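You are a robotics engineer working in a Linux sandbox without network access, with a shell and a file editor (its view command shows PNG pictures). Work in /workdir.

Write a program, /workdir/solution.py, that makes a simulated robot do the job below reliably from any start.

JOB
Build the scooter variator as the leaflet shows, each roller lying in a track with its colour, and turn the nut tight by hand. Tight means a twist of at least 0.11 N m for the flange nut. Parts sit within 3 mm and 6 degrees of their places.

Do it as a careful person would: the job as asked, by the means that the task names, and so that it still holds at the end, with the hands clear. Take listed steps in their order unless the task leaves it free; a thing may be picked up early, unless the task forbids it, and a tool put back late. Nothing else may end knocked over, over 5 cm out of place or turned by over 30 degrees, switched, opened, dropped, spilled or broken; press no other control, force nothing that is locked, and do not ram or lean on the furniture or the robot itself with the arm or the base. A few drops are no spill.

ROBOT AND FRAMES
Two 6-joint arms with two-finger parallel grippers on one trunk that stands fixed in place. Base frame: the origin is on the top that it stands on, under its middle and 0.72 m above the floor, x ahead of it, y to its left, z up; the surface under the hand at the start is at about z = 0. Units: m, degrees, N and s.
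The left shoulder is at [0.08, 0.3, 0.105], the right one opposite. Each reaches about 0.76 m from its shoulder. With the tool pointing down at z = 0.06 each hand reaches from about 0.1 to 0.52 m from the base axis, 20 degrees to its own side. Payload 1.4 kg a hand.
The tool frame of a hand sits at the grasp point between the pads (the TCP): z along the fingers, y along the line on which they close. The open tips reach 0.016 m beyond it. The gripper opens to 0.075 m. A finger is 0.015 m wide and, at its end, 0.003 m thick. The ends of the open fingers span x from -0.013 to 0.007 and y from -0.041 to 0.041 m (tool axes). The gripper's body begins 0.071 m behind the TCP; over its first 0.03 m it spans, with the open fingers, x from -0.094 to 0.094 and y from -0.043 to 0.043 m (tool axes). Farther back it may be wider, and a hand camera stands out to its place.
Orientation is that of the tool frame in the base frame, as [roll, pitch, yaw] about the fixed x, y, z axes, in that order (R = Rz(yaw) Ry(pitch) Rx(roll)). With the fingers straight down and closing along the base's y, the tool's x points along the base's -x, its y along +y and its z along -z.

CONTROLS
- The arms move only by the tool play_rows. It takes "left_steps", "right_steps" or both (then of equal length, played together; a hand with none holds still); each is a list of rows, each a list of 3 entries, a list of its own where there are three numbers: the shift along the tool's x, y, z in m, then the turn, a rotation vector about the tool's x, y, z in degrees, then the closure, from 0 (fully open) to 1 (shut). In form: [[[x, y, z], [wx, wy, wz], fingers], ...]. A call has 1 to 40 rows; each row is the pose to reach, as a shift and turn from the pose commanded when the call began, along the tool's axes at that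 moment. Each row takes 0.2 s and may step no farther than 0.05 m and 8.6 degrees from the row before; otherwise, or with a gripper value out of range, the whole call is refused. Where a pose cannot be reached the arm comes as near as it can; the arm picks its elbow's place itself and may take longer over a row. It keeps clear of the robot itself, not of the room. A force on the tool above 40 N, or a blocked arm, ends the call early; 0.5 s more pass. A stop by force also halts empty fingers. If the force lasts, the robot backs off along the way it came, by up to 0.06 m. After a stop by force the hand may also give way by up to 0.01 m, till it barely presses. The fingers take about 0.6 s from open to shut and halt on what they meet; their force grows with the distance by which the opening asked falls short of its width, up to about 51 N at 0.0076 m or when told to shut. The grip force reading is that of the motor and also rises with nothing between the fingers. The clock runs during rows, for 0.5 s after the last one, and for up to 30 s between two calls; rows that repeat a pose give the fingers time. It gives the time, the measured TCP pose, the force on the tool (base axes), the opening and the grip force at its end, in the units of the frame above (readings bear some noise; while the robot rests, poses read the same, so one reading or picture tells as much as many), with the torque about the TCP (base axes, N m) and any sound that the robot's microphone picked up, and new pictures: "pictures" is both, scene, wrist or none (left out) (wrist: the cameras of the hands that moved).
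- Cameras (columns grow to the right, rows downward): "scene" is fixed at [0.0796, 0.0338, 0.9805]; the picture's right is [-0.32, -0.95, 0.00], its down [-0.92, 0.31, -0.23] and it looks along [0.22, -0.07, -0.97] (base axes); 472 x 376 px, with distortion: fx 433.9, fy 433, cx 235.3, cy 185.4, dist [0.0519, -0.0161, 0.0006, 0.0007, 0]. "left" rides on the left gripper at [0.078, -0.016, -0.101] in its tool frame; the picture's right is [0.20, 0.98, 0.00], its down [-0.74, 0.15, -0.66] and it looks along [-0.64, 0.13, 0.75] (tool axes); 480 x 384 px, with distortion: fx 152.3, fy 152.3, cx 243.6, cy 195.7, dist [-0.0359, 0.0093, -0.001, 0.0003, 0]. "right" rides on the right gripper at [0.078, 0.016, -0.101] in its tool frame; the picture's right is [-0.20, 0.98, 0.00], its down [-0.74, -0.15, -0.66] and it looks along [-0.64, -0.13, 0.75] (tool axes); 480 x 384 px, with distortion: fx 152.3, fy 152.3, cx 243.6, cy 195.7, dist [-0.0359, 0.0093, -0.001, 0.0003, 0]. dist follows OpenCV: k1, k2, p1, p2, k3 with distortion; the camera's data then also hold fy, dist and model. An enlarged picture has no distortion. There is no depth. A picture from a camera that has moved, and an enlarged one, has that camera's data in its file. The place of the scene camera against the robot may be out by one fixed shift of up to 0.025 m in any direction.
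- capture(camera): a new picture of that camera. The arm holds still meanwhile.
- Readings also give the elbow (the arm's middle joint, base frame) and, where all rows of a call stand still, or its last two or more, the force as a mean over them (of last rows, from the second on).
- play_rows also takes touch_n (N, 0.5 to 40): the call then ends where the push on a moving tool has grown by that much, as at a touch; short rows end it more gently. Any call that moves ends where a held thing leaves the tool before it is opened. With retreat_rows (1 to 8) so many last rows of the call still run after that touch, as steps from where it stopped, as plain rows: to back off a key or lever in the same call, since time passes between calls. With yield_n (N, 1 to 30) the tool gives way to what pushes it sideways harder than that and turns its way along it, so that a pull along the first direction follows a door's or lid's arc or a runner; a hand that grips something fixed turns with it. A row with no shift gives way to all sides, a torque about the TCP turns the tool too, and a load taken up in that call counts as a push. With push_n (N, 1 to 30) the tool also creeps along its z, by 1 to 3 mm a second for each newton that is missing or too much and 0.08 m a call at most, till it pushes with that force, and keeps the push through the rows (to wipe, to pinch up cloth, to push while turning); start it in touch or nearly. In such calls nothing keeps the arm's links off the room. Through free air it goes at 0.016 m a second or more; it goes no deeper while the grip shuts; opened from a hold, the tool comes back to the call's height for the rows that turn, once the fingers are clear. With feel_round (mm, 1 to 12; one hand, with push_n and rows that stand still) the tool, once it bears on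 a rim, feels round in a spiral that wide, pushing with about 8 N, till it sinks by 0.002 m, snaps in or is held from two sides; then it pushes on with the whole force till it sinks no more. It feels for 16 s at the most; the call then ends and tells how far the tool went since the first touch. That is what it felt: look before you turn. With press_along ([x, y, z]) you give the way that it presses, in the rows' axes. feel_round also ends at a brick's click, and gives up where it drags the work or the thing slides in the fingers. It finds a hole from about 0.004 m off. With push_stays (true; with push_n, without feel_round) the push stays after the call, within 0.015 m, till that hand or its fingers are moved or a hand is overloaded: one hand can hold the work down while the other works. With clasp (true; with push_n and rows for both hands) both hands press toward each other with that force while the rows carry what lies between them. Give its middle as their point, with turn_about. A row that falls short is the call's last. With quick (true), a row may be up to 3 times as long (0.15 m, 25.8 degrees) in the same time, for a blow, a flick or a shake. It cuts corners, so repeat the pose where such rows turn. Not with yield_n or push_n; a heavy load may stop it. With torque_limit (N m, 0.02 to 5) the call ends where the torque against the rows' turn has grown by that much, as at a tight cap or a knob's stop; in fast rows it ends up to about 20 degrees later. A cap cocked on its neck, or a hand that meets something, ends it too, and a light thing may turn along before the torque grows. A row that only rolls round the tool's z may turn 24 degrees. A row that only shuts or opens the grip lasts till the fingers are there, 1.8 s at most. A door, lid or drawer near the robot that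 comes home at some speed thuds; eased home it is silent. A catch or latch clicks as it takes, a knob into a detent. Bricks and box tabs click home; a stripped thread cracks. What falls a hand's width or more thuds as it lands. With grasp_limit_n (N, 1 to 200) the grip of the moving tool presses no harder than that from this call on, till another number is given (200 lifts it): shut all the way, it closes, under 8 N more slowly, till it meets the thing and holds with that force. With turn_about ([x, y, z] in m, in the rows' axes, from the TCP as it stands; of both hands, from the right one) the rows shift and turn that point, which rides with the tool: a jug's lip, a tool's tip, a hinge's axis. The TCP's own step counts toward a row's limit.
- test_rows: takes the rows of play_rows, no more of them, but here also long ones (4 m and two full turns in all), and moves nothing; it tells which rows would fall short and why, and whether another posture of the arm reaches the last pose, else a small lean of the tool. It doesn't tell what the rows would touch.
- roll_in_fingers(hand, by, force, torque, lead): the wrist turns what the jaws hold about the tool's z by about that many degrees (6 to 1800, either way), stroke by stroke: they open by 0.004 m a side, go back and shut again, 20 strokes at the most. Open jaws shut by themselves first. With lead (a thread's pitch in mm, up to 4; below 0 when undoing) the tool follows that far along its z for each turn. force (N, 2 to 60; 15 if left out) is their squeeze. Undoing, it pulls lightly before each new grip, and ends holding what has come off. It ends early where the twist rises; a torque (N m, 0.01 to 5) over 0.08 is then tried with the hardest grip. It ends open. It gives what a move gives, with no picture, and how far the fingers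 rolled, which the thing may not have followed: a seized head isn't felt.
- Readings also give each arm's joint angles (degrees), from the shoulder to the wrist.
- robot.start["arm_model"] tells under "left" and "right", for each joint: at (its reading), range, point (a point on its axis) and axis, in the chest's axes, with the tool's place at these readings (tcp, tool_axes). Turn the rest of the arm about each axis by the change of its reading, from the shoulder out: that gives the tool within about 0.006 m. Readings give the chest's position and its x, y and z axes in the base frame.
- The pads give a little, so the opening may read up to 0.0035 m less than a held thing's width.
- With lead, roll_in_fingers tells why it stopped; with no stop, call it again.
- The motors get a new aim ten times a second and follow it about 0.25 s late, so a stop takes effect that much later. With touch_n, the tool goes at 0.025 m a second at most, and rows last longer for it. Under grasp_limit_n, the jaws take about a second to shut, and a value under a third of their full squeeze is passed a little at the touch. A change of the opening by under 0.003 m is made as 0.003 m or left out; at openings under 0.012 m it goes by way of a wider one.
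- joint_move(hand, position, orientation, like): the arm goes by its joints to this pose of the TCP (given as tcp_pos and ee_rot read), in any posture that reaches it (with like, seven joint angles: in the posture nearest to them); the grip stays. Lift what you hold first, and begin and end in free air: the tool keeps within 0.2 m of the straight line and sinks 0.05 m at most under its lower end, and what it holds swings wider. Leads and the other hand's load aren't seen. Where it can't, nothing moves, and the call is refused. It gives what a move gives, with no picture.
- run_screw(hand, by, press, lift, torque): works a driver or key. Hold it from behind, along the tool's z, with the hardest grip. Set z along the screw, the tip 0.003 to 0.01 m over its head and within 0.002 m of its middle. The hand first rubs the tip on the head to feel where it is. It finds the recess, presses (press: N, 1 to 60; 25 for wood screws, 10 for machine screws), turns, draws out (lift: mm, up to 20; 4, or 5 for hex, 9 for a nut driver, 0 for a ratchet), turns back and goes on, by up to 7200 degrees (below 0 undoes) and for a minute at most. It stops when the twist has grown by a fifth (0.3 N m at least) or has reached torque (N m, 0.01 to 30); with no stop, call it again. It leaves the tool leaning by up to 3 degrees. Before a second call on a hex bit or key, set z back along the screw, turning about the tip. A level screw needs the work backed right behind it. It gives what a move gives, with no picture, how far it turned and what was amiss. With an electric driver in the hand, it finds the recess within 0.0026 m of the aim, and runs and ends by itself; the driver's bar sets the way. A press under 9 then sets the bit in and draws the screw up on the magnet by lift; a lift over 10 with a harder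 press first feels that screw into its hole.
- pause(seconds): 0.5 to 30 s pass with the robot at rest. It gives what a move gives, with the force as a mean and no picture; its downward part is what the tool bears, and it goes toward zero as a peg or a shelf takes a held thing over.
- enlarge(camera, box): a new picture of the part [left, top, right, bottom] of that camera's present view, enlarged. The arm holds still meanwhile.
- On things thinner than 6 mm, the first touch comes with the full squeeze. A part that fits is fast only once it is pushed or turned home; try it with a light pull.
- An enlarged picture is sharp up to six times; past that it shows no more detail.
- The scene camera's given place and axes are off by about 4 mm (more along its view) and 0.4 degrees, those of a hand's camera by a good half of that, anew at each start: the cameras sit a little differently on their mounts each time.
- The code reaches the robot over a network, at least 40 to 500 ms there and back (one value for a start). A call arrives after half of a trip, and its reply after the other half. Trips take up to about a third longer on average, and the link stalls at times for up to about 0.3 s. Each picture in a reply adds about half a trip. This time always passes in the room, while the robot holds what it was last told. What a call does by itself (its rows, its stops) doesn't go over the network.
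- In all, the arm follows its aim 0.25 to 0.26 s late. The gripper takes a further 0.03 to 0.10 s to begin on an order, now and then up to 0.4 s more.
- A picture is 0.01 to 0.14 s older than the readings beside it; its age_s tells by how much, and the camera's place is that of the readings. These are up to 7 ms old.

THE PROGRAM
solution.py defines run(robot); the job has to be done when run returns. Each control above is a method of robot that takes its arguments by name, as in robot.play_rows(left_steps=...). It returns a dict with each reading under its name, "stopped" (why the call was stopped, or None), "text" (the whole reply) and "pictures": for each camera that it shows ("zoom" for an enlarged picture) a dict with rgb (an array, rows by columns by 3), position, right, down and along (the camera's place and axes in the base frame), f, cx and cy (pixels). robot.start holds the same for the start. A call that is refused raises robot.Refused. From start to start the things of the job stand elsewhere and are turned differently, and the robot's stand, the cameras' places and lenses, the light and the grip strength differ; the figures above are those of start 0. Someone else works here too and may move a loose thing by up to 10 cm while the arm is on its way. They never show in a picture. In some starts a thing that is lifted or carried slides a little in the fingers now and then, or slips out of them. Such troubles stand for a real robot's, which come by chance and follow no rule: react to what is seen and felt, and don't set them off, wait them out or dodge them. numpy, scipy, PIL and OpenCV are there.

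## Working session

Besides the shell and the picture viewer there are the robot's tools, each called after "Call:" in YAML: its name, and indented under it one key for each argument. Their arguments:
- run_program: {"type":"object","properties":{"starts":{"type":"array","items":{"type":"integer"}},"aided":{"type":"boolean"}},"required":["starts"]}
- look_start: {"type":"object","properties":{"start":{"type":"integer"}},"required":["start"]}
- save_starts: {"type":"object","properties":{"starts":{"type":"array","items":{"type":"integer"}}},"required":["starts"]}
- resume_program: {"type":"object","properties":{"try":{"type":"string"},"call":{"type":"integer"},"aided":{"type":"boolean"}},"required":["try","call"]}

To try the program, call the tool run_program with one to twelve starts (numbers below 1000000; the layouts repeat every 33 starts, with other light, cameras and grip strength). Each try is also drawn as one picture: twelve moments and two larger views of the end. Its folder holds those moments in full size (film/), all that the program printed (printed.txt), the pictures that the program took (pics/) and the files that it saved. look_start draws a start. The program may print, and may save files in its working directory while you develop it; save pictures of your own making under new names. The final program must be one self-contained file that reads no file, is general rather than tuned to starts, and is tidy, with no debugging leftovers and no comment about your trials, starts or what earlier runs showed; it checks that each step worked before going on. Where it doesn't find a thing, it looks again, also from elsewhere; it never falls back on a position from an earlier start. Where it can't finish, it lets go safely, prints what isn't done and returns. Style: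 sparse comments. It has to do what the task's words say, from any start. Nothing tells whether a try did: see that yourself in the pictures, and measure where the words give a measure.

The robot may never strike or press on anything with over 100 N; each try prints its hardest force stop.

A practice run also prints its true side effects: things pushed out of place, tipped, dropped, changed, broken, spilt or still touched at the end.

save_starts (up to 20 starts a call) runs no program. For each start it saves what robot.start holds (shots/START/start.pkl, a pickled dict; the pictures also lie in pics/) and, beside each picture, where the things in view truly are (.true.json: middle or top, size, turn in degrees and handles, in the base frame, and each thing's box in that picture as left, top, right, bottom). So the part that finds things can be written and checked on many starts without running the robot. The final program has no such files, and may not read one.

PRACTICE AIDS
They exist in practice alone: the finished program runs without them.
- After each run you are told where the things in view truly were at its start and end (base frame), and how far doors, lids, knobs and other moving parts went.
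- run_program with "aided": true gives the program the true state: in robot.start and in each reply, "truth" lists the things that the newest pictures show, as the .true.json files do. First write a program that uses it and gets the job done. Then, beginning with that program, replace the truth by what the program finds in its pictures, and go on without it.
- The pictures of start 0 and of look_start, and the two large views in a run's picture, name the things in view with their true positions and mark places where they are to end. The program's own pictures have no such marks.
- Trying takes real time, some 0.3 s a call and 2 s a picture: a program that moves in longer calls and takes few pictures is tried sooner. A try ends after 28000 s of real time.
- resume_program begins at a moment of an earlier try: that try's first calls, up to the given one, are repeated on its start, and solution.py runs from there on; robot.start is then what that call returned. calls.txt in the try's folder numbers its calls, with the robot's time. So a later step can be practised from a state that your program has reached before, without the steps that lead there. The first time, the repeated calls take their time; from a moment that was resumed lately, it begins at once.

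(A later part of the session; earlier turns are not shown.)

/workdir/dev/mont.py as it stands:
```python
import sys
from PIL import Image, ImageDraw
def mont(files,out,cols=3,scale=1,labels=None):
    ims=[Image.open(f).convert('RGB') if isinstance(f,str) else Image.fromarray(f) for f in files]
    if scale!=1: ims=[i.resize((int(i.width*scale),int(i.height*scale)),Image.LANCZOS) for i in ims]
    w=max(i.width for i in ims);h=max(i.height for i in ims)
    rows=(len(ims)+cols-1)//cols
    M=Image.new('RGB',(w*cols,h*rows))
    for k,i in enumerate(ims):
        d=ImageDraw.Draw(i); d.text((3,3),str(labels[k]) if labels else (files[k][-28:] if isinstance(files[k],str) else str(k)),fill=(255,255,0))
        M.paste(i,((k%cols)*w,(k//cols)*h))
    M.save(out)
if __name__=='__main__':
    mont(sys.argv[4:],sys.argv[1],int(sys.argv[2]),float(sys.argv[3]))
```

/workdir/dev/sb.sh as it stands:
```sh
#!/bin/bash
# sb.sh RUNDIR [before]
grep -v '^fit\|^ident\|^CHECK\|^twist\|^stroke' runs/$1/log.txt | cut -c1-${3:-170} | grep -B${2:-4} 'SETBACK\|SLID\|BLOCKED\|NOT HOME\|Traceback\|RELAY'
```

```bash
cd /workdir; cat src/00_head.py src/20_vision.py src/25_kinds.py src/30_kinematics.py
```

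```text
"""Builds a scooter variator: sleeve, rollers, ramp plate, slide pieces, spacer and nut."""
from contextlib import suppress

import cv2
import numpy as np
from scipy.spatial import ConvexHull
from scipy.spatial.transform import Rotation

MM = 1e-3
DEG = np.pi / 180
X, Y, Z = np.eye(3)


class Trouble(Exception):
    """The job can't go on; the message says why."""


class Setback(Trouble):
    """A step did not work and may be tried again."""


# ---------------------------------------------------------------- rigid motion

def pose(rot=np.eye(3), at=(0, 0, 0)):
    T = np.zeros(np.broadcast_shapes(np.shape(rot)[:-2], np.shape(at)[:-1]) + (4, 4))
    T[..., :3, :3], T[..., :3, 3], T[..., 3, 3] = rot, at, 1
    return T


def shift(x=0.0, y=0.0, z=0.0):
    return pose(at=(x, y, z))


def rotation(vector):
    return cv2.Rodrigues(np.array(vector, float))[0]


def turn(axis, degrees):
    K, a = skew(axis), np.asarray(degrees, float)[..., None, None] * DEG
    return pose(np.eye(3) + np.sin(a) * K + (1 - np.cos(a)) * K @ K)


def rotvec(rot):
    return Rotation.from_matrix(rot[:3, :3]).as_rotvec()


def inverse(T):
    return np.linalg.inv(T)


def apply(T, points):
    """Takes one pose with any points, or a stack of poses with a list of points."""
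    moved = np.asarray(points) @ np.swapaxes(T[..., :3, :3], -1, -2)
    return moved + (T[:3, 3] if T.ndim == 2 else T[..., None, :3, 3])


def motion(step):
    return pose(rotation(step[3:]), step[:3])


def between(A, B):
    """The step, in A's axes, that leads from A to B."""
    D = inverse(A) @ B
    return np.r_[D[:3, 3], rotvec(D)]


def skew(v):
    return np.array([[0, -v[2], v[1]], [v[2], 0, -v[0]], [-v[1], v[0], 0]])


def adjoint(T):
    """Carries a small step from the frame T to the frame that T is given in."""
    R = T[:3, :3]
    return np.block([[R, skew(T[:3, 3]) @ R], [np.zeros((3, 3)), R]])


def norm(v):
    return np.linalg.norm(v, axis=-1)


def unit(v):
    return v / np.maximum(norm(v), 1e-12)[..., None]


def angle(a, b):
    return np.arccos(np.clip(unit(a) @ unit(b), -1, 1)) / DEG


def heading(v):
    return np.arctan2(v[..., 1], v[..., 0]) / DEG


def wrap(degrees, period=360):
    return (degrees + period / 2) % period - period / 2


def spread(mm, degrees):
    """A covariance of a pose from its standard deviations."""
    return np.diag(np.r_[np.ones(3) * mm * MM, np.ones(3) * degrees * DEG] ** 2)


def rigid(columns):
    U, _, V = np.linalg.svd(np.array(columns, float).T)
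    return U @ V


# ---------------------------------------------------------------- pictures

class Picture:
    """An undistorted picture. Points are given in its camera's frame."""

    def __init__(self, data):
        self.focal = np.array([data["f"], data.get("fy", data["f"])], float)
        self.centre = np.array([data["cx"], data["cy"]], float)
        self.stated = pose(rigid([data["right"], data["down"], data["along"]]), data["position"])
        rgb = np.ascontiguousarray(data["rgb"], np.uint8)
        if data.get("dist") is not None:
            K = np.array([[self.focal[0], 0, self.centre[0]], [0, self.focal[1], self.centre[1]], [0, 0, 1]])
            grid = cv2.initUndistortRectifyMap(K, np.array(data["dist"], float), None, K, rgb.shape[1::-1], cv2.CV_32FC1)
            rgb = cv2.remap(rgb, *grid, cv2.INTER_CUBIC, borderMode=cv2.BORDER_REPLICATE)
        self.size = np.array(rgb.shape[1::-1])
        self.rgb = cv2.GaussianBlur(rgb.astype(np.float32), (0, 0), 0.8)
        self.slopes = [cv2.Sobel(self.rgb, -1, 1 - i, i, scale=1 / 8) for i in (0, 1)]
        self.grain = max(0.25, float(np.percentile(norm(self.slopes[0]), 40)))

    def project(self, points):
        return points[..., :2] / np.maximum(points[..., 2:], 1e-4) * self.focal + self.centre

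    def rays(self, pixels):
        xy = (np.asarray(pixels, float) - self.centre) / self.focal
        return np.concatenate([xy, np.ones_like(xy[..., :1])], -1)

    def inside(self, pixels, margin=3):
        return ((pixels > margin) & (pixels < self.size - 1 - margin)).all(-1)

    @staticmethod
    def sample(image, pixels):
        grid = pixels.reshape(len(pixels), -1, 2).astype(np.float32)
        values = cv2.remap(image, grid[..., 0], grid[..., 1], cv2.INTER_LINEAR, borderMode=cv2.BORDER_REPLICATE)
        return values.reshape(pixels.shape[:-1] + image.shape[2:])

    def colours(self, points):
        return self.sample(self.rgb, self.project(points))

    def outline(self, shape, T, blockers=()):
        """The visible edge points of a shape at T, with their normals in the picture."""
        eye = inverse(T)[:3, 3]
        points, tangents = shape.edges(eye)
        seen = apply(T, points)
        pixels = self.project(seen)
        along = self.project(seen + 0.1 * MM * tangents @ T[:3, :3].T) - pixels
        keep = self.inside(pixels) & (seen[:, 2] > 0.02) & (norm(along) * seen[:, 2] > 0.025 * MM * self.focal[0])
        keep[keep] = ~shape.hides(eye, points[keep], -0.2 * MM)
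        for other, U, grow in blockers:
            back = inverse(U)
            keep[keep] = ~other.hides(back[:3, 3], apply(back, seen[keep]), grow)
        return points[keep], unit(along[keep])[:, ::-1] * [1, -1]

    def contrast(self, shape, T):
        """The share of a shape's silhouette along which it differs from what lies around."""
        seen = apply(T, shape.edges(inverse(T)[:3, 3])[0])
        corners = cv2.convexHull(self.project(seen).astype(np.float32))[:, 0]
        corners = np.vstack([corners, corners[:1]])
        run = np.r_[0, norm(np.diff(corners, axis=0)).cumsum()]
        rim = np.stack([np.interp(np.linspace(0, run[-1], 48, endpoint=False), run, c) for c in corners.T], -1)
        out = unit(rim - rim.mean(0)) * max(2, 1.8 * MM * self.focal[0] / seen[:, 2].mean())
        inner, outer = (np.log(self.sample(self.rgb, rim + k * out) + 6) for k in (-1, 1.5))
        return (norm(inner - outer) > 0.2).mean()

    def crossings(self, pixels, normals, reach):
        """Offsets and strengths of the three best edges across each normal."""
        offsets = np.arange(-np.ceil(reach) - 1, np.ceil(reach) + 1.1, 0.5)
        beside = normals[:, None, None, ::-1] * [1, -1] * np.array([-2.0, 0, 2])[:, None]
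        grid = pixels[:, None, None] + offsets[:, None, None] * normals[:, None, None] + beside
        gx, gy = (self.sample(g, grid).mean(2) for g in self.slopes)
        nx, ny = normals[:, 0, None, None], normals[:, 1, None, None]
        across, along = norm(gx * nx + gy * ny), norm(gx * ny - gy * nx)
        a, b, c = across[:, :-2], across[:, 1:-1], across[:, 2:]
        peak = (b > a) & (b >= c) & (b > 2.2 * self.grain) & (b > 1.8 * along[:, 1:-1])
        where = offsets[1:-1] + 0.25 * (a - c) / np.minimum(a - 2 * b + c, -1e-6) * peak
        strength = np.where(peak, b / self.grain, 0)
        best = np.argsort(-strength, 1)[:, :3]
        return np.take_along_axis(where, best, 1), np.take_along_axis(strength, best, 1)

    def match(self, shape, T, blockers, reach):
        """Rows of a least-squares fit: slopes by the pose, offsets of the nearest edges, weights."""
        points, normals = self.outline(shape, T, blockers)
        if not len(points):
            return np.zeros((0, 6)), np.zeros(0), np.zeros(0)
        seen = apply(T, points)
        where, strength = self.crossings(self.project(seen), normals, reach)
        worth = np.minimum(1, strength / 10) * np.minimum(1, 3 * strength / (strength[:, :1] + 1e-9))
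        worth *= np.clip(1 - (where / (reach + 0.5)) ** 2, 0, 1) ** 2
        pick = np.arange(len(points)), worth.argmax(1)
        n = normals * self.focal / seen[:, 2:]
        slope = np.c_[n, -(n * seen[:, :2]).sum(1) / seen[:, 2]] @ T[:3, :3]
        return np.c_[slope, np.cross(points, slope)], where[pick], worth[pick]


class Fit:
    """A shape's pose in the camera's frame, refined on the edges in the pictures."""

    def __init__(self, pictures, shape, start, prior, covariance, blockers=(), reach=6):
        known, T = np.linalg.inv(covariance), start
        for r in [reach] * 3 + [max(2.5, reach / 2)] * 3 + [2.5] * 2 + [1.5] * 2:
            rows = [p.match(shape, T, blockers, r) for p in pictures]
            J, offset, weight = (np.concatenate(c) for c in zip(*rows))
            # Errors along an edge go together, so many points count for little more than few.
            scaled = weight * min(1, 40 / (weight.sum() + 1e-9)) / 0.35 ** 2
            self.information = J.T @ (J * scaled[:, None])
            pull = J.T @ (scaled * offset) + known @ between(T, prior)
            T = T @ motion(np.linalg.solve(self.information + known, pull))
        self.pose, self.covariance = T, np.linalg.inv(self.information + known)
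        self.count = int(((weight > 0.1) & (np.abs(offset) < 1)).sum())
        self.share = self.count / max(len(offset), 12)
        self.merit = self.count - 0.45 * max(len(offset), 12)

    def weight(self, noise):
        """What the fit tells, given errors of that covariance which more edges would not reduce."""
        return self.information @ np.linalg.inv(np.eye(6) + noise @ self.information)

    def fused(self, prior, covariance, radius):
        """The likeliest pose of a thing of that radius; its apparent size says little about how far off it is."""
        sight = np.r_[inverse(self.pose)[:3, 3] * 0.1 * MM / radius, 0, 0, 0]
        weight = self.weight(spread(0.15, 0.2 * MM / radius / DEG) + np.outer(sight, sight))
        return prior @ motion(np.linalg.solve(weight + np.linalg.inv(covariance), weight @ between(prior, self.pose)))


def search(picture, shape, poses, reach, blockers=()):
    """Slides each pose across the picture by up to reach; gives (score, slid pose, pose), the best first."""
    results, channels = [], {}
    for T in poses:
        points, normals = picture.outline(shape, T, blockers)
        if len(points) < 12:
            continue
        some = np.linspace(0, len(points) - 1, min(len(points), 160)).astype(int)
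        seen, normals = apply(T, points[some]), normals[some]
        depth = np.median(seen[:, 2])
        n = int(min(reach / depth * picture.focal[0], 300) / 2) + 1
        bins = np.round(np.arctan2(normals[:, 1], normals[:, 0]) / np.pi * 8).astype(int) % 8
        total = np.zeros((2 * n + 1, 2 * n + 1), np.float32)
        for (u, v), k in zip(np.round(picture.project(seen) / 2).astype(int), bins):
            if (k, n) not in channels:
                channels[k, n] = np.pad(edge_channel(picture, k), n)
            total += channels[k, n][v:v + 2 * n + 1, u:u + 2 * n + 1]
        v, u = np.unravel_index(total.argmax(), total.shape)
        slide = 2 * np.array([u - n, v - n]) / picture.focal * depth
        results.append((total[v, u] / max(len(seen), 30), shift(*slide) @ T, T))
    return sorted(results, key=lambda r: -r[0])


def edge_channel(picture, k):
    """Half-size map of how well edges with the k-th of eight directions show."""
    store = picture.__dict__.setdefault("channels", {})
    if k not in store:
        c, s = np.cos(k * np.pi / 8), np.sin(k * np.pi / 8)
        gx, gy = picture.slopes
        clear = norm(gx * c + gy * s) - 1.5 * norm(gx * s - gy * c) - 1.5 * picture.grain
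        clear = np.clip(clear / (5 * picture.grain), 0, 1).astype(np.float32)
        store[k] = cv2.GaussianBlur(cv2.dilate(clear, np.ones((3, 3))), (0, 0), 1.5)[::2, ::2]
    return store[k]




# ---------------------------------------------------------------- the parts

TIP = np.array([1.2, 0, 16]) * MM
DOWN = turn(Y, 180)
PITCHES = np.arange(-40, 41, 10.0)


def flat(poses):
    return np.reshape(poses, (-1, 4, 4))


def spins(step, axis=Z, period=360):
    return turn(axis, np.arange(0, period, step))


def upright(z0, z1, radius=0.0, half=(0, 0)):
    return Solid(pose(), z0, z1, radius, half)


class Grip:
    """Tool poses in a part's frame at which the pads hold it across a width, given in mm."""

    def __init__(self, width, holds):
        self.width, self.holds = width * MM, flat(holds)


def from_above(width, floor, step):
    """Grasps on a part's axis, with the lowest corner of the fingertips at a height of floor mm."""
    return Grip(width, [spins(step) @ shift(z=(floor + 5.3 * abs(np.sin(pitch * DEG))) * MM) @ DOWN @ turn(Y, pitch) @ shift(*-TIP)
                        for pitch in PITCHES])


def from_around(width, height, frames):
    """Grasps from all sides that close along the y of one of the frames."""
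    return Grip(width, shift(z=height * MM) @ flat(flat(frames)[:, None] @ spins(10, Y))[:, None] @ spins(180) @ shift(*2 * MM * Z - TIP))


class Kind:
    """A sort of part. Its frame has z up as it lies in the variator. Sizes are given in mm.

    Its first grip serves to fit it, the others to turn it over. It looks the same after each of its symmetries.
    Its lies are the ways it can rest on a top: a tilt, and the period in which its look repeats with the yaw.
    Coming down to its seat, it may first touch at mouth above it, and it is let go at drop above it."""

    def __init__(self, name, shape, solids, grips, symmetries, lies, mouth, drop=0.0, axis=0 * Z, ups=(Z,)):
        self.name, self.shape, self.solids, self.grips, self.symmetries = name, shape, solids, grips, flat(symmetries)
        self.mouth, self.drop, self.axis, self.ups = mouth * MM, drop * MM, axis, np.array(ups)
        self.rise = max(self.mouth - self.drop + 0.01, 0.02)
        self.middle = (shape.points.max(0) + shape.points.min(0)) / 2 * Z
        self.radius = norm(shape.points - self.middle).max()
        self.lies = [self.standing(spins(10, Z, period or 1) @ tilt) for tilt, period in lies]

    def standing(self, T):
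        """The poses, shifted so that the part touches z = 0 with its middle over the origin."""
        lowest = np.minimum(apply(T, self.shape.points)[..., 2].min(-1), T[..., 2, 3])
        return pose(at=-apply(T, self.middle[None])[..., 0, :] * [1, 1, 0] - lowest[..., None] * Z) @ T

    def tilt(self, T):
        """Degrees by which the part is off lying as it has to."""
        return np.arccos((T[..., 2, :3] @ self.ups.T).max(-1).clip(-1, 1)) / DEG


def roller(colour):
    by_faces = Grip(14, spins(180)[:, None] @ DOWN @ turn(Y, PITCHES) @ shift(*2 * MM * Z - TIP))
    grips = [by_faces, from_around(18, 0, spins(15, Y, 180) @ turn(Z, 90))]
    return Kind(colour + " roller", roller_shape(), [Solid(turn(X, 90), -7, 7, 9)], grips,
                spins(180)[:, None] @ turn(Y, np.arange(-80, 81, 10)), [(pose(), 180), (turn(X, 90), 0)],
                8.5, 3.5, Y, spins(5, Y)[:, :3, 2])


def ring(name, inner, outer, height, bevel, floor, mouth, drop):
    grips = [from_above(2 * outer, floor, 15), from_around(2 * outer, height / 2, spins(15, Z, 180))]
    return Kind(name, ring_shape(inner, outer, height, bevel), [upright(0, height, outer)], grips, spins(15),
                [(pose(), 0), (turn(Y, 90), 180)], mouth, drop, Z, (Z, -Z))


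SLEEVE = ring("sleeve", 7.18, 10.55, 39.2, 0.9, 28, 72, 4)
RED, GREEN = roller("red"), roller("green")
PLATE = Kind("ramp plate", plate_shape(), [upright(0, 3.4, 51), upright(0, 11, 14)], [from_above(28, 5, 15)], spins(120),
             [(pose(), 120)], 33)
PIECE = Kind("slide piece", piece_shape(), [upright(0, 17, half=(7, 9))],
             [from_above(18, 9.5, 180), from_around(18, 9.5, pose()), from_around(14, 9.5, turn(Z, 90))], pose(),
             [(tilt, 360) for tilt in (*spins(90, Y), turn(X, 90), turn(X, -90))], 12.5)
SPACER = ring("spacer", 7.18, 12.98, 8, 0.35, 2, 22, 0)
NUT = Kind("nut", nut_shape(), [upright(0, 2.4, 12), upright(0, 12, 9)],
           [from_above(17, 4.2, 60), from_around(24, 1.5, spins(15, Z, 180))], spins(60),
           [(pose(), 60), (turn(X, 111), 360), (DOWN, 60)], 7.6)
STOCK = {SLEEVE: 1, RED: 3, GREEN: 3, PLATE: 1, PIECE: 3, SPACER: 1, NUT: 1}
ROLLERS = RED, GREEN
GROOVE = 10.2 * MM
FIXTURE = fixture_shape()

TRACK_SEATS = turn(Z, TRACKS) @ shift(25 * MM, 0, 53 * MM)
SEATS = {SLEEVE: [shift(z=22.8 * MM)], PLATE: [turn(Z, FINS[0]) @ shift(z=62 * MM)], SPACER: [shift(z=73 * MM)],
         PIECE: turn(Z, FINS) @ shift(42.1 * MM, 0, 57.7 * MM), NUT: [shift(z=87.5 * MM)]}


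class Part:
    def __init__(self, kind, T):
        self.kind, self.pose = kind, T

    def middle(self):
        return apply(self.pose, self.kind.middle)

    def heights(self):
        return apply(self.pose, self.kind.shape.points)[:, 2]

    def solids(self):
        return [solid.moved(self.pose) for solid in self.kind.solids]
# ---------------------------------------------------------------- kinematics

# Joints: base turn, shoulder, elbow, wrist pitch, wrist yaw, roll; degrees, the same way round on both arms.
LOW = np.array([-145, -88, -58, -88, -88, -118.0])
HIGH = np.array([145, 118, 85, 88, 88, 118.0])
AXES = [Z, Y, Y, Y, -Z, X]
LINKS = [shift(0.02), shift(z=0.264), shift(0.245, 0, 0.06), shift(0.074), pose(), shift(0.1662, 0, -0.044) @ turn(Y, 90)]


def chain(base, q):
    """The frames of the six joints and of the tool."""
    frames, T = [], base
    for i in range(6):
        frames.append(T @ turn(AXES[i], q[..., i]))
        T = frames[-1] @ LINKS[i]
    return frames + [T]


def solve(base, tool):
    """Joint angles for a tool pose; NaN where it is too far off."""
    wrist = inverse(base) @ tool @ inverse(LINKS[5])
    swing = heading(wrist[..., :3, 3])
    wrist = shift(-LINKS[0][0, 3]) @ turn(Z, -swing) @ wrist
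    pitch = np.arctan2(-wrist[..., 2, 0], wrist[..., 0, 0])
    yaw = -np.arcsin(wrist[..., 1, 0].clip(-1, 1)) / DEG
    roll = heading((turn(Z, yaw) @ turn(Y, -pitch / DEG) @ wrist)[..., 1:3, 1])
    out, up = wrist[..., 0, 3] - LINKS[3][0, 3] * np.cos(pitch), wrist[..., 2, 3] + LINKS[3][0, 3] * np.sin(pitch)
    upper, fore = norm(LINKS[1][:3, 3]), norm(LINKS[2][:3, 3])
    cosine = (out ** 2 + up ** 2 - upper ** 2 - fore ** 2) / (2 * upper * fore)
    bend = np.where(np.abs(cosine) < 1, np.arccos(cosine.clip(-1, 1)), np.nan)
    shoulder = (np.arctan2(out, up) - np.arctan2(fore * np.sin(bend), upper + fore * np.cos(bend))) / DEG
    elbow = (bend - np.arctan2(LINKS[2][0, 3], LINKS[2][2, 3])) / DEG
    return np.stack([swing, shoulder, elbow, pitch / DEG - shoulder - elbow, yaw, roll], -1)


def leeway(q):
    """Degrees to the nearest joint limit."""
    return np.nan_to_num(np.minimum(q - LOW, HIGH - q).min(-1), nan=-99)


class Linkage:
    """Where an arm truly is for its readings: joint offsets, sag, the base's and the camera's seat."""
    SAG = np.array([0, 1.5, -1, 10, 11, 0])
    DOUBT = np.r_[[2.5] * 6, 0, 1.5, 2, 5, 6, 8, [3 * MM] * 3, [0.8 * DEG] * 3, [2 * MM] * 3, [0.3 * DEG] * 3]

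    def __init__(self, base, mount, errors):
        self.offsets, self.sag = errors[:6], self.SAG + errors[6:12]
        self.base, self.mount = base @ motion(errors[12:18]), mount @ motion(errors[18:])

    def _bend(self, q):
        frames = chain(pose(), q)
        weight = (frames[6] @ shift(-0.02, 0, -0.12))[..., :3, 3]
        levers = [(np.cross(Z, weight - f[..., :3, 3]) * (f[..., :3, :3] @ axis)).sum(-1) for f, axis in zip(frames, AXES)]
        return self.offsets + self.sag * np.stack(levers, -1)

    def frames(self, q):
        return chain(self.base, q + self._bend(q))

    def tool(self, q):
        return self.frames(q)[-1]

    def joints(self, tool):
        q = solve(self.base, tool)
        return q - self._bend(q - self._bend(q))


class Calibration:
    """A Kalman filter. A model is a function that gives a pose in a camera's frame for a state."""

    def __init__(self):
        self.state, self.covariance = np.zeros(0), np.zeros((0, 0))

    def enrol(self, doubt):
        n = len(self.state)
        self.state = np.r_[self.state, 0 * doubt]
        self.covariance = np.pad(self.covariance, (0, len(doubt))) + np.diag(np.r_[np.zeros(n), doubt ** 2])
        return slice(n, len(self.state))

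    def _slopes(self, model):
        T = model(self.state)
        return T, np.array([between(T, model(self.state + e)) / 1e-5 for e in 1e-5 * np.eye(len(self.state))]).T

    def expect(self, model):
        T, J = self._slopes(model)
        return T, J @ self.covariance @ J.T

    def learn(self, model, fit, noise):
        """noise is what the model leaves unexplained, as a covariance in the camera's frame."""
        carry = adjoint(inverse(fit.pose))
        weight = fit.weight(carry @ noise @ carry.T)
        before = self.state
        for _ in range(2):
            T, J = self._slopes(model)
            gain = self.covariance @ J.T @ np.linalg.solve(np.eye(6) + weight @ J @ self.covariance @ J.T, weight)
            self.state = before + gain @ (between(T, fit.pose) + J @ (self.state - before))
        self.covariance -= gain @ J @ self.covariance
        self.covariance = (self.covariance + self.covariance.T) / 2
```

```bash
cd /workdir; for s in 10 16; do echo == $s; grep -v '^fit\|^ident\|^CHECK\|^twist\|^stroke' runs/022_start$s/log.txt | cut -c1-190 | grep -B14 -A2 'NOT HOME' | head -40; done; echo; dev/sb.sh 022_start15 6 | tail -50; ls runs/022_start15 runs/022_start15/ck
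```

```text
== 10
   moved [-1.74  1.42 -0.   -0.   -0.   -1.56] contrast 1.00 tilt 0.0 [369.01 127.61  19.15]
table green roller 0.79/60 0.80/52
   moved [-0.39  0.79  0.   -0.    0.    0.66] contrast 1.00 tilt 0.0 [368.62 128.4   19.15]
pick green roller right short 0.2 [-0.95 -0.14  0.27 -0.   -0.02  0.03]
load green roller 0.79 30 0 depth 0.91 astray 2.3 raw [-1.91 -0.23  2.25 -0.08 -0.44  0.08] fused [-0.76  0.01  0.59 -0.01 -0.04  0.01] w 13.0
load green roller 0.82 42 0 depth -0.77 astray 0.4 raw [-0.69 -0.08  1.06  0.05 -0.08  0.08] fused [ 0.13  0.06 -0.09 -0.    0.01  0.01] w 13.0
load green roller 0.77 30 0 depth -1.52 astray 0.9 raw [-0.33 -0.02  0.39 -0.46 -0.11  0.28] fused [ 0.17  0.05 -0.31 -0.03 -0.    0.03] w 13.0
aim green roller [  1.69   1.34 -14.75] [-0.01 -0.   -0.06] [12.  9. 13. 71.  0. 40.]
load hidden
aim green roller [0.1  0.37 1.31] [0.18 0.   0.07] [13. 10. 15. 67.  0. 40.]
entered green roller 0.2 [ 0.28 -0.14 -3.73] [-0.1  -0.65 -3.47]
lowered green roller 0.2 [ 0.28 -0.14 -3.73] [-0.1  -0.65 -3.47]
seated green roller 0.68 68 [-5.12  0.16  0.56  1.25 -0.   -1.14] [ 18.14 -10.28  56.05] tilt 0.5
   colour 0.34
NOT HOME
SETBACK the green roller is out of reach call 404 tip [ 324.93 -204.37   70.83] fixture [ 305.13 -192.07]
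SETBACK the green roller is out of reach call 407 tip [ 158.6  -455.1   192.86] fixture [ 305.13 -192.07]
== 16

SETBACK something holds the left hand up call 703 tip [ 116.   -225.91   42.87] fixture [238.66   1.22]
plan nut 8.8 left lean 40.0 tilt 0.0
table nut 0.86/73 0.86/62
   moved [ 0.22  0.32  0.   -0.    0.   -0.08] contrast 1.00 tilt 0.0 [ 108.44 -231.57    6.  ]
table nut 0.79/61 0.79/52
   moved [ 0.14 -0.55  0.   -0.   -0.    0.04] contrast 1.00 tilt 0.0 [ 108.78 -232.02    6.  ]
SETBACK something holds the left hand up call 713 tip [ 115.9  -226.96   43.74] fixture [238.66   1.22]
plan nut 10.8 left lean 40.0 tilt 0.0
table nut 0.84/62 0.84/53
   moved [-0.69 -0.08  0.    0.    0.   -0.17] contrast 1.00 tilt 0.0 [ 108.18 -232.36    6.  ]
table nut 0.78/57 0.78/48
   moved [ 0.31 -0.2   0.    0.    0.    0.15] contrast 1.00 tilt 0.0 [ 108.54 -232.43    6.  ]
SETBACK something holds the left hand up call 723 tip [ 118.39 -226.86   45.48] fixture [238.66   1.22]
plan nut 12.9 left lean 40.0 tilt 0.0
table nut 0.76/56 0.76/47
   moved [-0.96  0.29  0.   -0.   -0.   -0.2 ] contrast 1.00 tilt 0.0 [ 107.54 -232.54    6.  ]
table nut 0.76/57 0.76/48
   moved [-0.68  0.67  0.    0.    0.   -0.06] contrast 1.00 tilt 0.0 [ 106.66 -232.19    6.  ]
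SETBACK something holds the left hand up call 733 tip [ 116.7  -226.52   42.27] fixture [238.66   1.22]
plan nut 15.1 left lean 40.0 tilt 0.0
table nut 0.85/66 0.85/55
   moved [ 1.12 -0.88 -0.   -0.   -0.    0.28] contrast 1.00 tilt 0.0 [ 108.03 -232.56    6.  ]
table nut 0.77/58 0.77/49
   moved [ 1.11 -0.25 -0.    0.    0.    0.33] contrast 1.00 tilt 0.0 [ 109.14 -232.36    6.  ]
SETBACK something holds the left hand up call 743 tip [ 116.5  -227.27   42.64] fixture [238.66   1.22]
plan nut 16.8 left lean 40.0 tilt 0.0
table nut 0.88/66 0.88/56
   moved [-0.23 -0.01  0.    0.    0.   -0.48] contrast 0.96 tilt 0.0 [ 108.93 -232.46    6.  ]
table nut 0.75/54 0.74/45
   moved [0.65 0.16 0.   0.   0.   0.2 ] contrast 1.00 tilt 0.0 [ 109.47 -232.06    6.  ]
SETBACK something holds the left hand up call 753 tip [ 116.6  -226.63   42.47] fixture [238.66   1.22]
plan nut 18.8 left lean 40.0 tilt 0.0
table nut 0.78/54 0.78/46
   moved [-1.67  0.6   0.    0.    0.   -0.08] contrast 1.00 tilt 0.0 [ 107.69 -232.16    6.  ]
table nut 0.77/57 0.77/49
   moved [-1.59  0.31  0.    0.   -0.   -0.39] contrast 1.00 tilt 0.0 [ 106.11 -232.5     6.  ]
SETBACK something holds the left hand up call 762 tip [ 116.11 -226.93   46.3 ] fixture [238.66   1.22]
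plan nut 21.2 left lean 40.0 tilt 0.0
table nut 0.86/65 0.86/55
   moved [ 2.71 -0.67 -0.    0.   -0.    0.52] contrast 0.98 tilt 0.0 [ 108.87 -232.07    6.  ]
table nut 0.75/54 0.75/46
   moved [ 0.42  0.08 -0.   -0.    0.   -0.  ] contrast 1.00 tilt 0.0 [ 109.22 -231.84    6.  ]
SETBACK something holds the left hand up call 771 tip [ 116.86 -225.4    40.85] fixture [238.66   1.22]
plan nut 22.8 left lean 40.0 tilt 0.0
table nut 0.77/58 0.77/49
   moved [-0.47  0.1   0.   -0.    0.   -0.23] contrast 1.00 tilt 0.0 [ 108.74 -231.93    6.  ]
table nut 0.77/59 0.77/50
   moved [-0.76  0.13  0.    0.    0.    0.01] contrast 1.00 tilt 0.0 [ 108.   -232.11    6.  ]
SETBACK something holds the left hand up call 780 tip [ 118.23 -226.19   41.05] fixture [238.66   1.22]
Traceback (most recent call last):
runs/022_start15:
calls.txt
ck
film
film.png
fits
log.txt
pics
printed.txt
solution.py

runs/022_start15/ck:
108.pkl
139.pkl
156.pkl
180.pkl
196.pkl
228.pkl
247.pkl
279.pkl
299.pkl
316.pkl
334.pkl
363.pkl
380.pkl
397.pkl
406.pkl
421.pkl
473.pkl
489.pkl
523.pkl
540.pkl
570.pkl
588.pkl
629.pkl
644.pkl
686.pkl
697.pkl
707.pkl
717.pkl
727.pkl
737.pkl
747.pkl
756.pkl
765.pkl
774.pkl
91.pkl
```

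```bash
cd /workdir; cat dev/wrap.py dev/fitbefore.py dev/ck.py mkr.sh; cat src/15_models.py | head -170
```

```text
# ======== development only
import pickle, time, os
np.set_printoptions(precision=2, suppress=True, linewidth=170)
_Fit = Fit.__init__
FITS = []
def _overlay(pic, shape, T, bl, label):
    P, N = pic.outline(shape, T, bl)
    im = ((pic.rgb / 255).clip(0, 1) ** .7 * 255).astype(np.uint8)
    if len(P):
        uv = pic.project(apply(T, P)); _, o, w = pic.match(shape, T, bl, 1.5)
        for p, oo, ww in zip(uv, o, w):
            cv2.circle(im, tuple(np.round(p * 16).astype(int)), 9, (255, 255, 0) if ww > .1 and abs(oo) < 1 else (255, 0, 255), -1, cv2.LINE_AA, 4)
    im = np.ascontiguousarray(im[::-1, ::-1]); cv2.putText(im, label, (3, 14), 0, .5, (255, 255, 255), 1)
    return im
def _init(self, pictures, shape, start, prior, covariance, blockers=(), reach=6):
    _Fit(self, pictures, shape, start, prior, covariance, blockers, reach)
    name = next((k.name for k in STOCK if k.shape is shape), 'fixture' if shape is FIXTURE else 'other')
    self.n = len(FITS); FITS.append(name)
    os.makedirs('fits', exist_ok=True)
    cv2.imwrite(f'fits/{self.n:03d}.jpg', _overlay(pictures[0], shape, self.pose, blockers, f'{self.n} {name} {self.share:.2f} {self.count}')[..., ::-1])
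    LOG.append(f'fit {self.n} {name} share {self.share:.2f} n {self.count} moved {between(prior, self.pose) * np.r_[[1e3] * 3, [1 / DEG] * 3]}')
Fit.__init__ = _init
class _Log(list):
    def append(self, s):
        with open('log.txt', 'a') as f: f.write(s + '\n')
LOG = _Log()
def dbg(*a): LOG.append(' '.join(str(x) for x in a))
def mmdeg(s): return np.asarray(s) * np.r_[[1e3] * 3, [1 / DEG] * 3]
NCALL = [0]
class _P(pickle.Pickler):
    def persistent_id(self, o):
        if isinstance(o, _Robot): return 'robot'
        if isinstance(o, Kind): return o.name
        if isinstance(o, (Chart, Picture)) and getattr(o, 'keep', 0) == 0 and isinstance(o, Chart): return 'none'
    def reducer_override(self, o):
        if type(o).__name__ in globals() and type(o) is globals()[type(o).__name__] and hasattr(o, '__dict__') and not isinstance(o, (type, Rotation)):
            d = {k: v for k, v in o.__dict__.items() if k not in ('wide', 'channels', 'rgb', 'slopes')}
            return dict, ({'__cls': type(o).__name__},), None, None, iter(d.items())
        return NotImplemented
def restore(blob, robot):
    import io
    class U(pickle.Unpickler):
        def persistent_load(self, n): return robot if n == 'robot' else None if n == 'none' else next(k for k in STOCK if k.name == n)
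    memo = {}
    def back(o):
        if isinstance(o, dict) and '__cls' in o:
            if id(o) not in memo:
                memo[id(o)] = n = object.__new__(globals()[o['__cls']]); n.__dict__.update({k: back(v) for k, v in o.items() if k != '__cls'})
            return memo[id(o)]
        if isinstance(o, (list, tuple)):
            if id(o) not in memo: memo[id(o)] = type(o)(back(v) for v in o)
            return memo[id(o)]
        return o
    raw = U(io.BytesIO(blob)).load()
    return back(raw)
def checkpoint(builder):
    os.makedirs('ck', exist_ok=True)
    with open(f'ck/{NCALL[0]}.pkl', 'wb') as f: _P(f).dump(builder)
    dbg('CHECK calls', NCALL[0], 'built', len(builder.room.built), 'cpu', round(time.process_time()))
class _Robot:
    def __init__(self, robot): self._r = robot; self.start = robot.start; self.Refused = robot.Refused
    def __getattr__(self, name):
        f = getattr(self._r, name)
        def call(**k):
            r = f(**k); NCALL[0] += 1
            if r.get('stopped') or 'sound' in str(list(r)) or name == 'roll_in_fingers': dbg('CALL', NCALL[0], name, r.get('stopped'), '|', r['text'][:200 + 900 * (name == 'roll_in_fingers')].replace('\n', ' '), [(a, b) for a, b in r.items() if 'sound' in a])
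            return r
        return call
_run = run
def run(robot):
    try: _run(_Robot(robot))
    except Exception as e:
        import traceback; dbg(traceback.format_exc()); print('FAILED', repr(e)); robot.pause(seconds=3); robot.capture(camera='scene')
import sys,re
sys.path.insert(0,'/workdir/dev')
from mont import mont
# fitbefore.py out cols scale run:pattern[:max] ...   best fit of the group just before each matching line
files=[]
for spec in sys.argv[4:]:
    run,pat,*n=spec.split(':'); got=[]; group=[]
    for l in open(f'/workdir/runs/{run}/log.txt'):
        m=re.match(r'fit (\d+) (.*) share ([\d.]+)',l)
        if m:
            if group and group[-1][2]!=m[2]: group=[]
            group.append((float(m[3]),int(m[1]),m[2])); group=group[-3:]
        elif re.search(pat,l) and group: got.append(f'/workdir/runs/{run}/fits/{max(group)[1]:03d}.jpg')
    files+=got[:int(n[0])] if n else got
mont(files,sys.argv[1],int(sys.argv[2]),float(sys.argv[3]),labels=['']*len(files))
exec(open('/workdir/dev/lib.py').read())
import os,time
run=None
_w=open('/workdir/dev/wrap.py').read().replace('Fit.__init__ = _init','')
exec(_w[:_w.index('_run = run')])
def dbg(*a): print(*a)
def load(r,c=None):
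    cs=sorted(int(f[:-4]) for f in os.listdir(f'/workdir/runs/{r}/ck'))
    c=max(x for x in cs if c is None or x<=c); print('checkpoint',c)
    return restore(open(f'/workdir/runs/{r}/ck/{c}.pkl','rb').read(),None)
#!/bin/bash
# mkr.sh RUN CALL exp.py : exp.py defines go(B, robot)
cd /workdir; (cat src/*.py dev/wrap.py $3; echo; echo "import base64,zlib"; python -c "
import base64,zlib;print('BLOB=zlib.decompress(base64.b64decode(%r))'%base64.b64encode(zlib.compress(open('runs/$1/ck/$2.pkl','rb').read())))"
echo "def _run(robot): NCALL[0]=$2; go(restore(BLOB,robot),robot)") > solution.py; python -c "import ast;ast.parse(open('/workdir/solution.py').read())"; ls -la solution.py
TRACKS = 30 + 60 * np.arange(6)
FINS = 60 + 120 * np.arange(3)
SHAFT_TOP = 95.1 * MM


def fixture_shape():
    """The pulley half, clamped on its base plate around the shaft."""
    s = Shape(2)

    def bolt(x, y, top):
        s.frame = shift(x * MM, y * MM)
        s.loop(polygon(5.45, 6, top))
        s.ring(6.38, top - 5.35)
        s.hull(polygon(5.45, 6, top), polygon(5.45, 6, top - 5.35))

    for radius, z in (52.43, 58.04), (56, 57.2), (56, 36.9), (11.54, 50.2), (14.97, 49.55), (4.75, 95.1):
        s.ring(radius, z)
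    for sizes in (52.43, 56, 37, 57.2), (0, 56, 37, 42.5), (11.54, 15, 42, 49.7), (0, 7, 42, 74), (0, 5.9, 74, 94), (0, 4.7, 90, 95.1):
        s.tube(*sizes)
    s.barrel(6.96, 53, 73)
    s.barrel(5.96, 77, 92)
    s.loop(rectangle(-80, 80, 80, 6))
    s.hull(rectangle(-80, 80, 80, 6), rectangle(-80, 80, 80, 0))
    for x, y, _ in rectangle(-69.06, 69.06, 69.06, 0):
        bolt(x, y, 13)
    for a in TRACKS:
        s.frame = turn(Z, a)
        s.line((27.05, -7.58, 43.2), (27.05, 7.58, 43.2))
        s.line((44, -7.58, 51), (52.08, -7.58, 54.7), (52.08, 7.58, 54.7), (44, 7.58, 51))
        s.hull(rectangle(27.05, 52.08, 7.58, 43.2), rectangle(52, 52.08, 7.58, 54.7))
        for side in -1, 1:
            s.line((20, side * 9.14, 52.2), (50, side * 9.14, 52.2))
            s.line((20, side * 10.3, 52.1), (50, side * 10.3, 52.1))
            s.hull([(r, side * y, z) for r in (18, 51) for y, z in ((8, 42), (8, 49.7), (9.14, 52.2), (10.3, 52.1), (10.3, 42))])
        s.frame = s.frame @ shift(44 * MM, 0, 51 * MM) @ turn(Y, -24.7)
        s.ring(4.06, 0)
    for a in FINS:
        s.frame = turn(Z, a)
        for side in -1, 1:
            s.line(*[(r, side * y, z) for r, y, z in ((42.03, 2, 51), (42.03, 2, 67.05), (52.63, 2, 67.05), (52.63, 2, 51))])
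            s.line(*[(r, side * y, z) for r, y, z in ((42.03, 2, 67.05), (42.03, 0.68, 70.2), (52.63, 0.68, 70.2), (52.63, 2, 67.05))])
        s.hull(rectangle(42.03, 52.63, 2, 42), rectangle(42.03, 52.63, 2, 67.05), rectangle(42.03, 52.63, 0.68, 70.2))
        s.frame = turn(Z, a + 30)
        s.loop(rectangle(53.2, 69.1, 6.6, 61.75))
        s.hull(rectangle(53.2, 69.1, 6.6, 61.75), rectangle(53.2, 69.1, 6.6, 58))
        s.hull(rectangle(59, 69.1, 7, 58), rectangle(59, 69.1, 7, 6))
        bolt(*apply(s.frame, [63.1, 0, 0])[:2], 67.8)
    return s


def fixture_solids():
    solids = [Solid(pose(), 0, 6, half=(80, 80)), Solid(pose(), 0, 52.2, 56), Solid(pose(), 0, 58, 56, wall=3.6),
              Solid(pose(), 0, 74, 7), Solid(pose(), 0, 95.1, 6)]
    solids += [Solid(shift(*corner * MM), 0, 13, 6.4) for corner in rectangle(-69, 69, 69, 0)]
    for a in FINS:
        post = turn(Z, a + 30) @ shift(62 * MM)
        solids += [Solid(turn(Z, a) @ shift(47.3 * MM), 0, 70.2, half=(5.3, 2)),
                   Solid(post, 0, 62, half=(8.5, 7)), Solid(post, 0, 68, 7)]
    return solids


def finger_corners(side, opening):
    """Front and back edges of a finger, inside and outside, from the tip up: 4 x 4 points in mm."""
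    levels = [(16, -4, 0, 3.1), (6, -14.5, 0.15, 4.9), (-10.45, -29, 1, 7.95), (-40, -57, 2.7, 19.9)]
    points = [[(6.5, inner, z), (6.5, outer, z), (back, inner + 2.5, z), (back, inner, z)] for z, back, inner, outer in levels]
    return (np.array(points) + Y * opening / MM / 2) * [1, side, 1]


def finger_shape(opening):
    s = Shape(1)
    for side in -1, 1:
        c = finger_corners(side, opening)
        s.line(*c[[0, 2, 3], 1])
        s.line(*c[1:, 3])
        s.line(c[0, 0], c[0, 1])
        s.hull(*c[:3])
        s.hull(*c[2:], c[3] + 1.2 * (c[3] - c[2]))
    return s


def ring_shape(inner, outer, height, bevel):
    s = Shape(1)
    for z in 0.8, height - 0.8:
        s.ring(inner, z)
    for z in bevel, height - bevel:
        s.ring(outer, z)
    s.barrel(outer, 1.5, height - 1.5)
    s.tube(inner, outer, bevel, height - bevel)
    return s


def roller_shape():
    """Its axis is y and its origin is its middle."""
    s = Shape(1)
    s.frame = turn(X, 90)
    for side in -1, 1:
        s.ring(8.96, side * 6.1)
        s.ring(8, side * 7)
        s.ring(6.4, side * 7)
    s.barrel(8.96, -6, 6)
    s.tube(0, 8.96, -6.1, 6.1)
    s.tube(0, 8, -7, 7)
    return s


def plate_shape():
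    """It has a notch at +x."""
    s = Shape(2)
    for radius, z in (13.63, 11.15), (7.03, 11.15), (14, 3.15):
        s.ring(radius, z)
    s.tube(7.03, 13.63, 3, 11.15)
    s.tube(7.03, 36.5, 0, 3.1)
    a = np.linspace(7.86, 112.14, 7) * DEG
    rim = np.c_[50.65 * np.cos(a), 50.65 * np.sin(a), 0 * a + 3.15]
    for notch in 0, 120, 240:
        s.frame = turn(Z, notch)
        s.line(rim[0] * [1, -1, 1], (36.55, -6.92, 3.15), (37.15, 0, 3.15), (36.55, 6.92, 3.15), *rim)
        s.hull(rim, rim * [1, 1, 0], [(12, 7, 3.1), (0, 14, 3.1)])
        for rib in 30, 90:
            s.frame = turn(Z, notch + rib)
            s.loop(rectangle(16.8, 45.45, 4.4, 3.4))
    return s


def piece_shape():
    """Its slot opens toward +x."""
    def outline(back, front, half, slot, z):
        corners = [(back, half), (front, half), (front, slot), (-1.57, slot)]
        return np.array([(x, -y, z) for x, y in corners] + [(x, y, z) for x, y in corners[::-1]])

    s = Shape(1)
    top, chin = outline(-7, 7, 9.03, 2.46, 17), outline(-7, 7, 9.03, 2.46, 7.5)
    neck, knee, foot = outline(-5.43, 7, 6.75, 2.46, 7.5), outline(-5.43, 7, 6.75, 2.46, 3.3), outline(-4.1, 7, 5.15, 3.7, 0)
    s.loop(top)
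    for level in chin, foot:
        s.line(*level[5:], *level[:3])
    for i in 0, 1, 2, 5, 6, 7:
        s.line(top[i], chin[i])
        s.line(neck[i], knee[i], foot[i])
    for block in [0, 1, 2, 3], [4, 5, 6, 7], [0, 3, 4, 7]:
        s.hull(top[block], chin[block])
        s.hull(neck[block], knee[block], foot[block])
    return s


def nut_shape():
    """Two of its flats face along y."""
    s = Shape(1)
    shoulder, root = polygon(9.85, 6, 10.85), polygon(9.85, 6, 2.45)
    for corners in polygon(6.38, 6, 12), shoulder, root:
        s.loop(corners)
    for a, b in zip(shoulder, root):
        s.line(a, b)
    s.ring(12, 1.9)
    s.ring(6.4, 0)
    s.hull(root, shoulder, polygon(8.6, 6, 12))
    s.tube(0, 12, 0, 1.9)
    return s
```

```bash
cd /workdir; dev/sb.sh 022_start16 12 | head -40; python dev/fitbefore.py view/z.png 3 1.0 "022_start10:^seated green" ; cat runs/022_start10/printed.txt | head -5; tail -30 runs/022_start15/calls.txt | cut -c1-200
```

```text
load red roller 0.74 50 0 depth -0.11 astray 0.1 raw [-0.14  0.02  0.13 -0.22  0.16  0.2 ] fused [-0.01  0.   -0.05 -0.02 -0.    0.01] w 13.1
aim red roller [  0.63  -1.15 -16.07] [-0.32 -0.   -0.37] [-45.   6.  14.  68.   1. 106.]
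load red roller 0.7 44 0 depth -0.01 astray 0.3 raw [-0.37  0.04  0.09 -0.12 -0.08  0.07] fused [-0.22  0.   -0.12 -0.01 -0.02  0.  ] w 12.9
aim red roller [0.7  1.02 0.22] [-0.09 -0.   -0.23] [-45.   7.  17.  64.   1. 106.]
load red roller 0.64 38 0 depth 1.22 astray 0.6 raw [-0.93  0.29  1.16  0.8  -0.53 -0.28] fused [-0.26  0.06  0.15  0.05 -0.02 -0.02] w 12.9
aim red roller [0.58 1.14 0.44] [-0.04  0.   -0.07] [-45.   7.  17.  64.   1. 106.]
load red roller 0.63 42 0 depth -0.04 astray 0.1 raw [-0.2  -0.02  0.19 -0.31  0.32  0.43] fused [-0.06 -0.02  0.   -0.02 -0.    0.03] w 12.9
aim red roller [-0.21 -0.26  0.28] [-0.02  0.    0.05] [-45.   7.  17.  65.   1. 107.]
entered red roller 0.6 [-0.53  0.   -4.11] [ 2.01 -1.97  4.26]
lowered red roller 0.1 [-0.69  0.05 -3.65] [-0.23  0.39  7.26]
seated red roller 0.81 130 [-0.31  0.26 -0.23 -1.14  0.    0.55] [21.2  12.54 52.89] tilt 0.9
   colour 1.00
SETBACK the red roller is out of reach call 216 tip [312.8  111.74  72.31] fixture [291.65  98.99]
SETBACK the red roller is out of reach call 219 tip [150.6  456.7  183.98] fixture [291.65  98.99]
SETBACK the red roller is out of reach call 221 tip [150.54 456.47 184.28] fixture [291.65  98.99]
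SETBACK the red roller is out of reach call 223 tip [150.64 456.47 184.28] fixture [291.65  98.99]
SETBACK the red roller is out of reach call 225 tip [150.73 456.38 184.28] fixture [291.65  98.99]
SETBACK the red roller is out of reach call 227 tip [150.74 456.37 184.18] fixture [291.65  98.99]
SETBACK the red roller is out of reach call 229 tip [150.84 456.37 184.18] fixture [291.65  98.99]
SETBACK the red roller is out of reach call 231 tip [150.84 456.37 184.18] fixture [291.65  98.99]
SETBACK the red roller is out of reach call 232 tip [150.84 456.37 184.18] fixture [291.65  98.99]
SETBACK the red roller is out of reach call 233 tip [150.84 456.37 184.18] fixture [291.65  98.99]
SETBACK the red roller is out of reach call 234 tip [150.84 456.37 184.18] fixture [291.65  98.99]
Traceback (most recent call last):
Setback: the green roller is out of reach
Setback: the green roller is out of reach
Setback: the green roller is out of reach
Setback: the green roller is out of reach
Setback: the green roller is out of reach
753 830.1 s play_rows
754 831.1 s play_rows
755 838.1 s play_rows
756 838.1 s capture
757 839.8 s play_rows
758 846.8 s play_rows
759 846.8 s enlarge
760 848.6 s play_rows
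761 848.7 s enlarge
762 850.1 s play_rows
763 851.0 s play_rows
764 858.0 s play_rows
765 858.1 s capture
766 859.7 s play_rows
767 866.9 s play_rows
768 867.0 s enlarge
769 868.7 s play_rows
770 868.8 s enlarge
771 870.1 s play_rows
772 870.9 s play_rows
773 877.9 s play_rows
774 877.9 s capture
775 879.5 s play_rows
776 886.5 s play_rows
777 886.5 s enlarge
778 888.2 s play_rows
779 888.3 s enlarge
780 889.7 s play_rows
781 893.3 s pause
782 893.3 s capture
```

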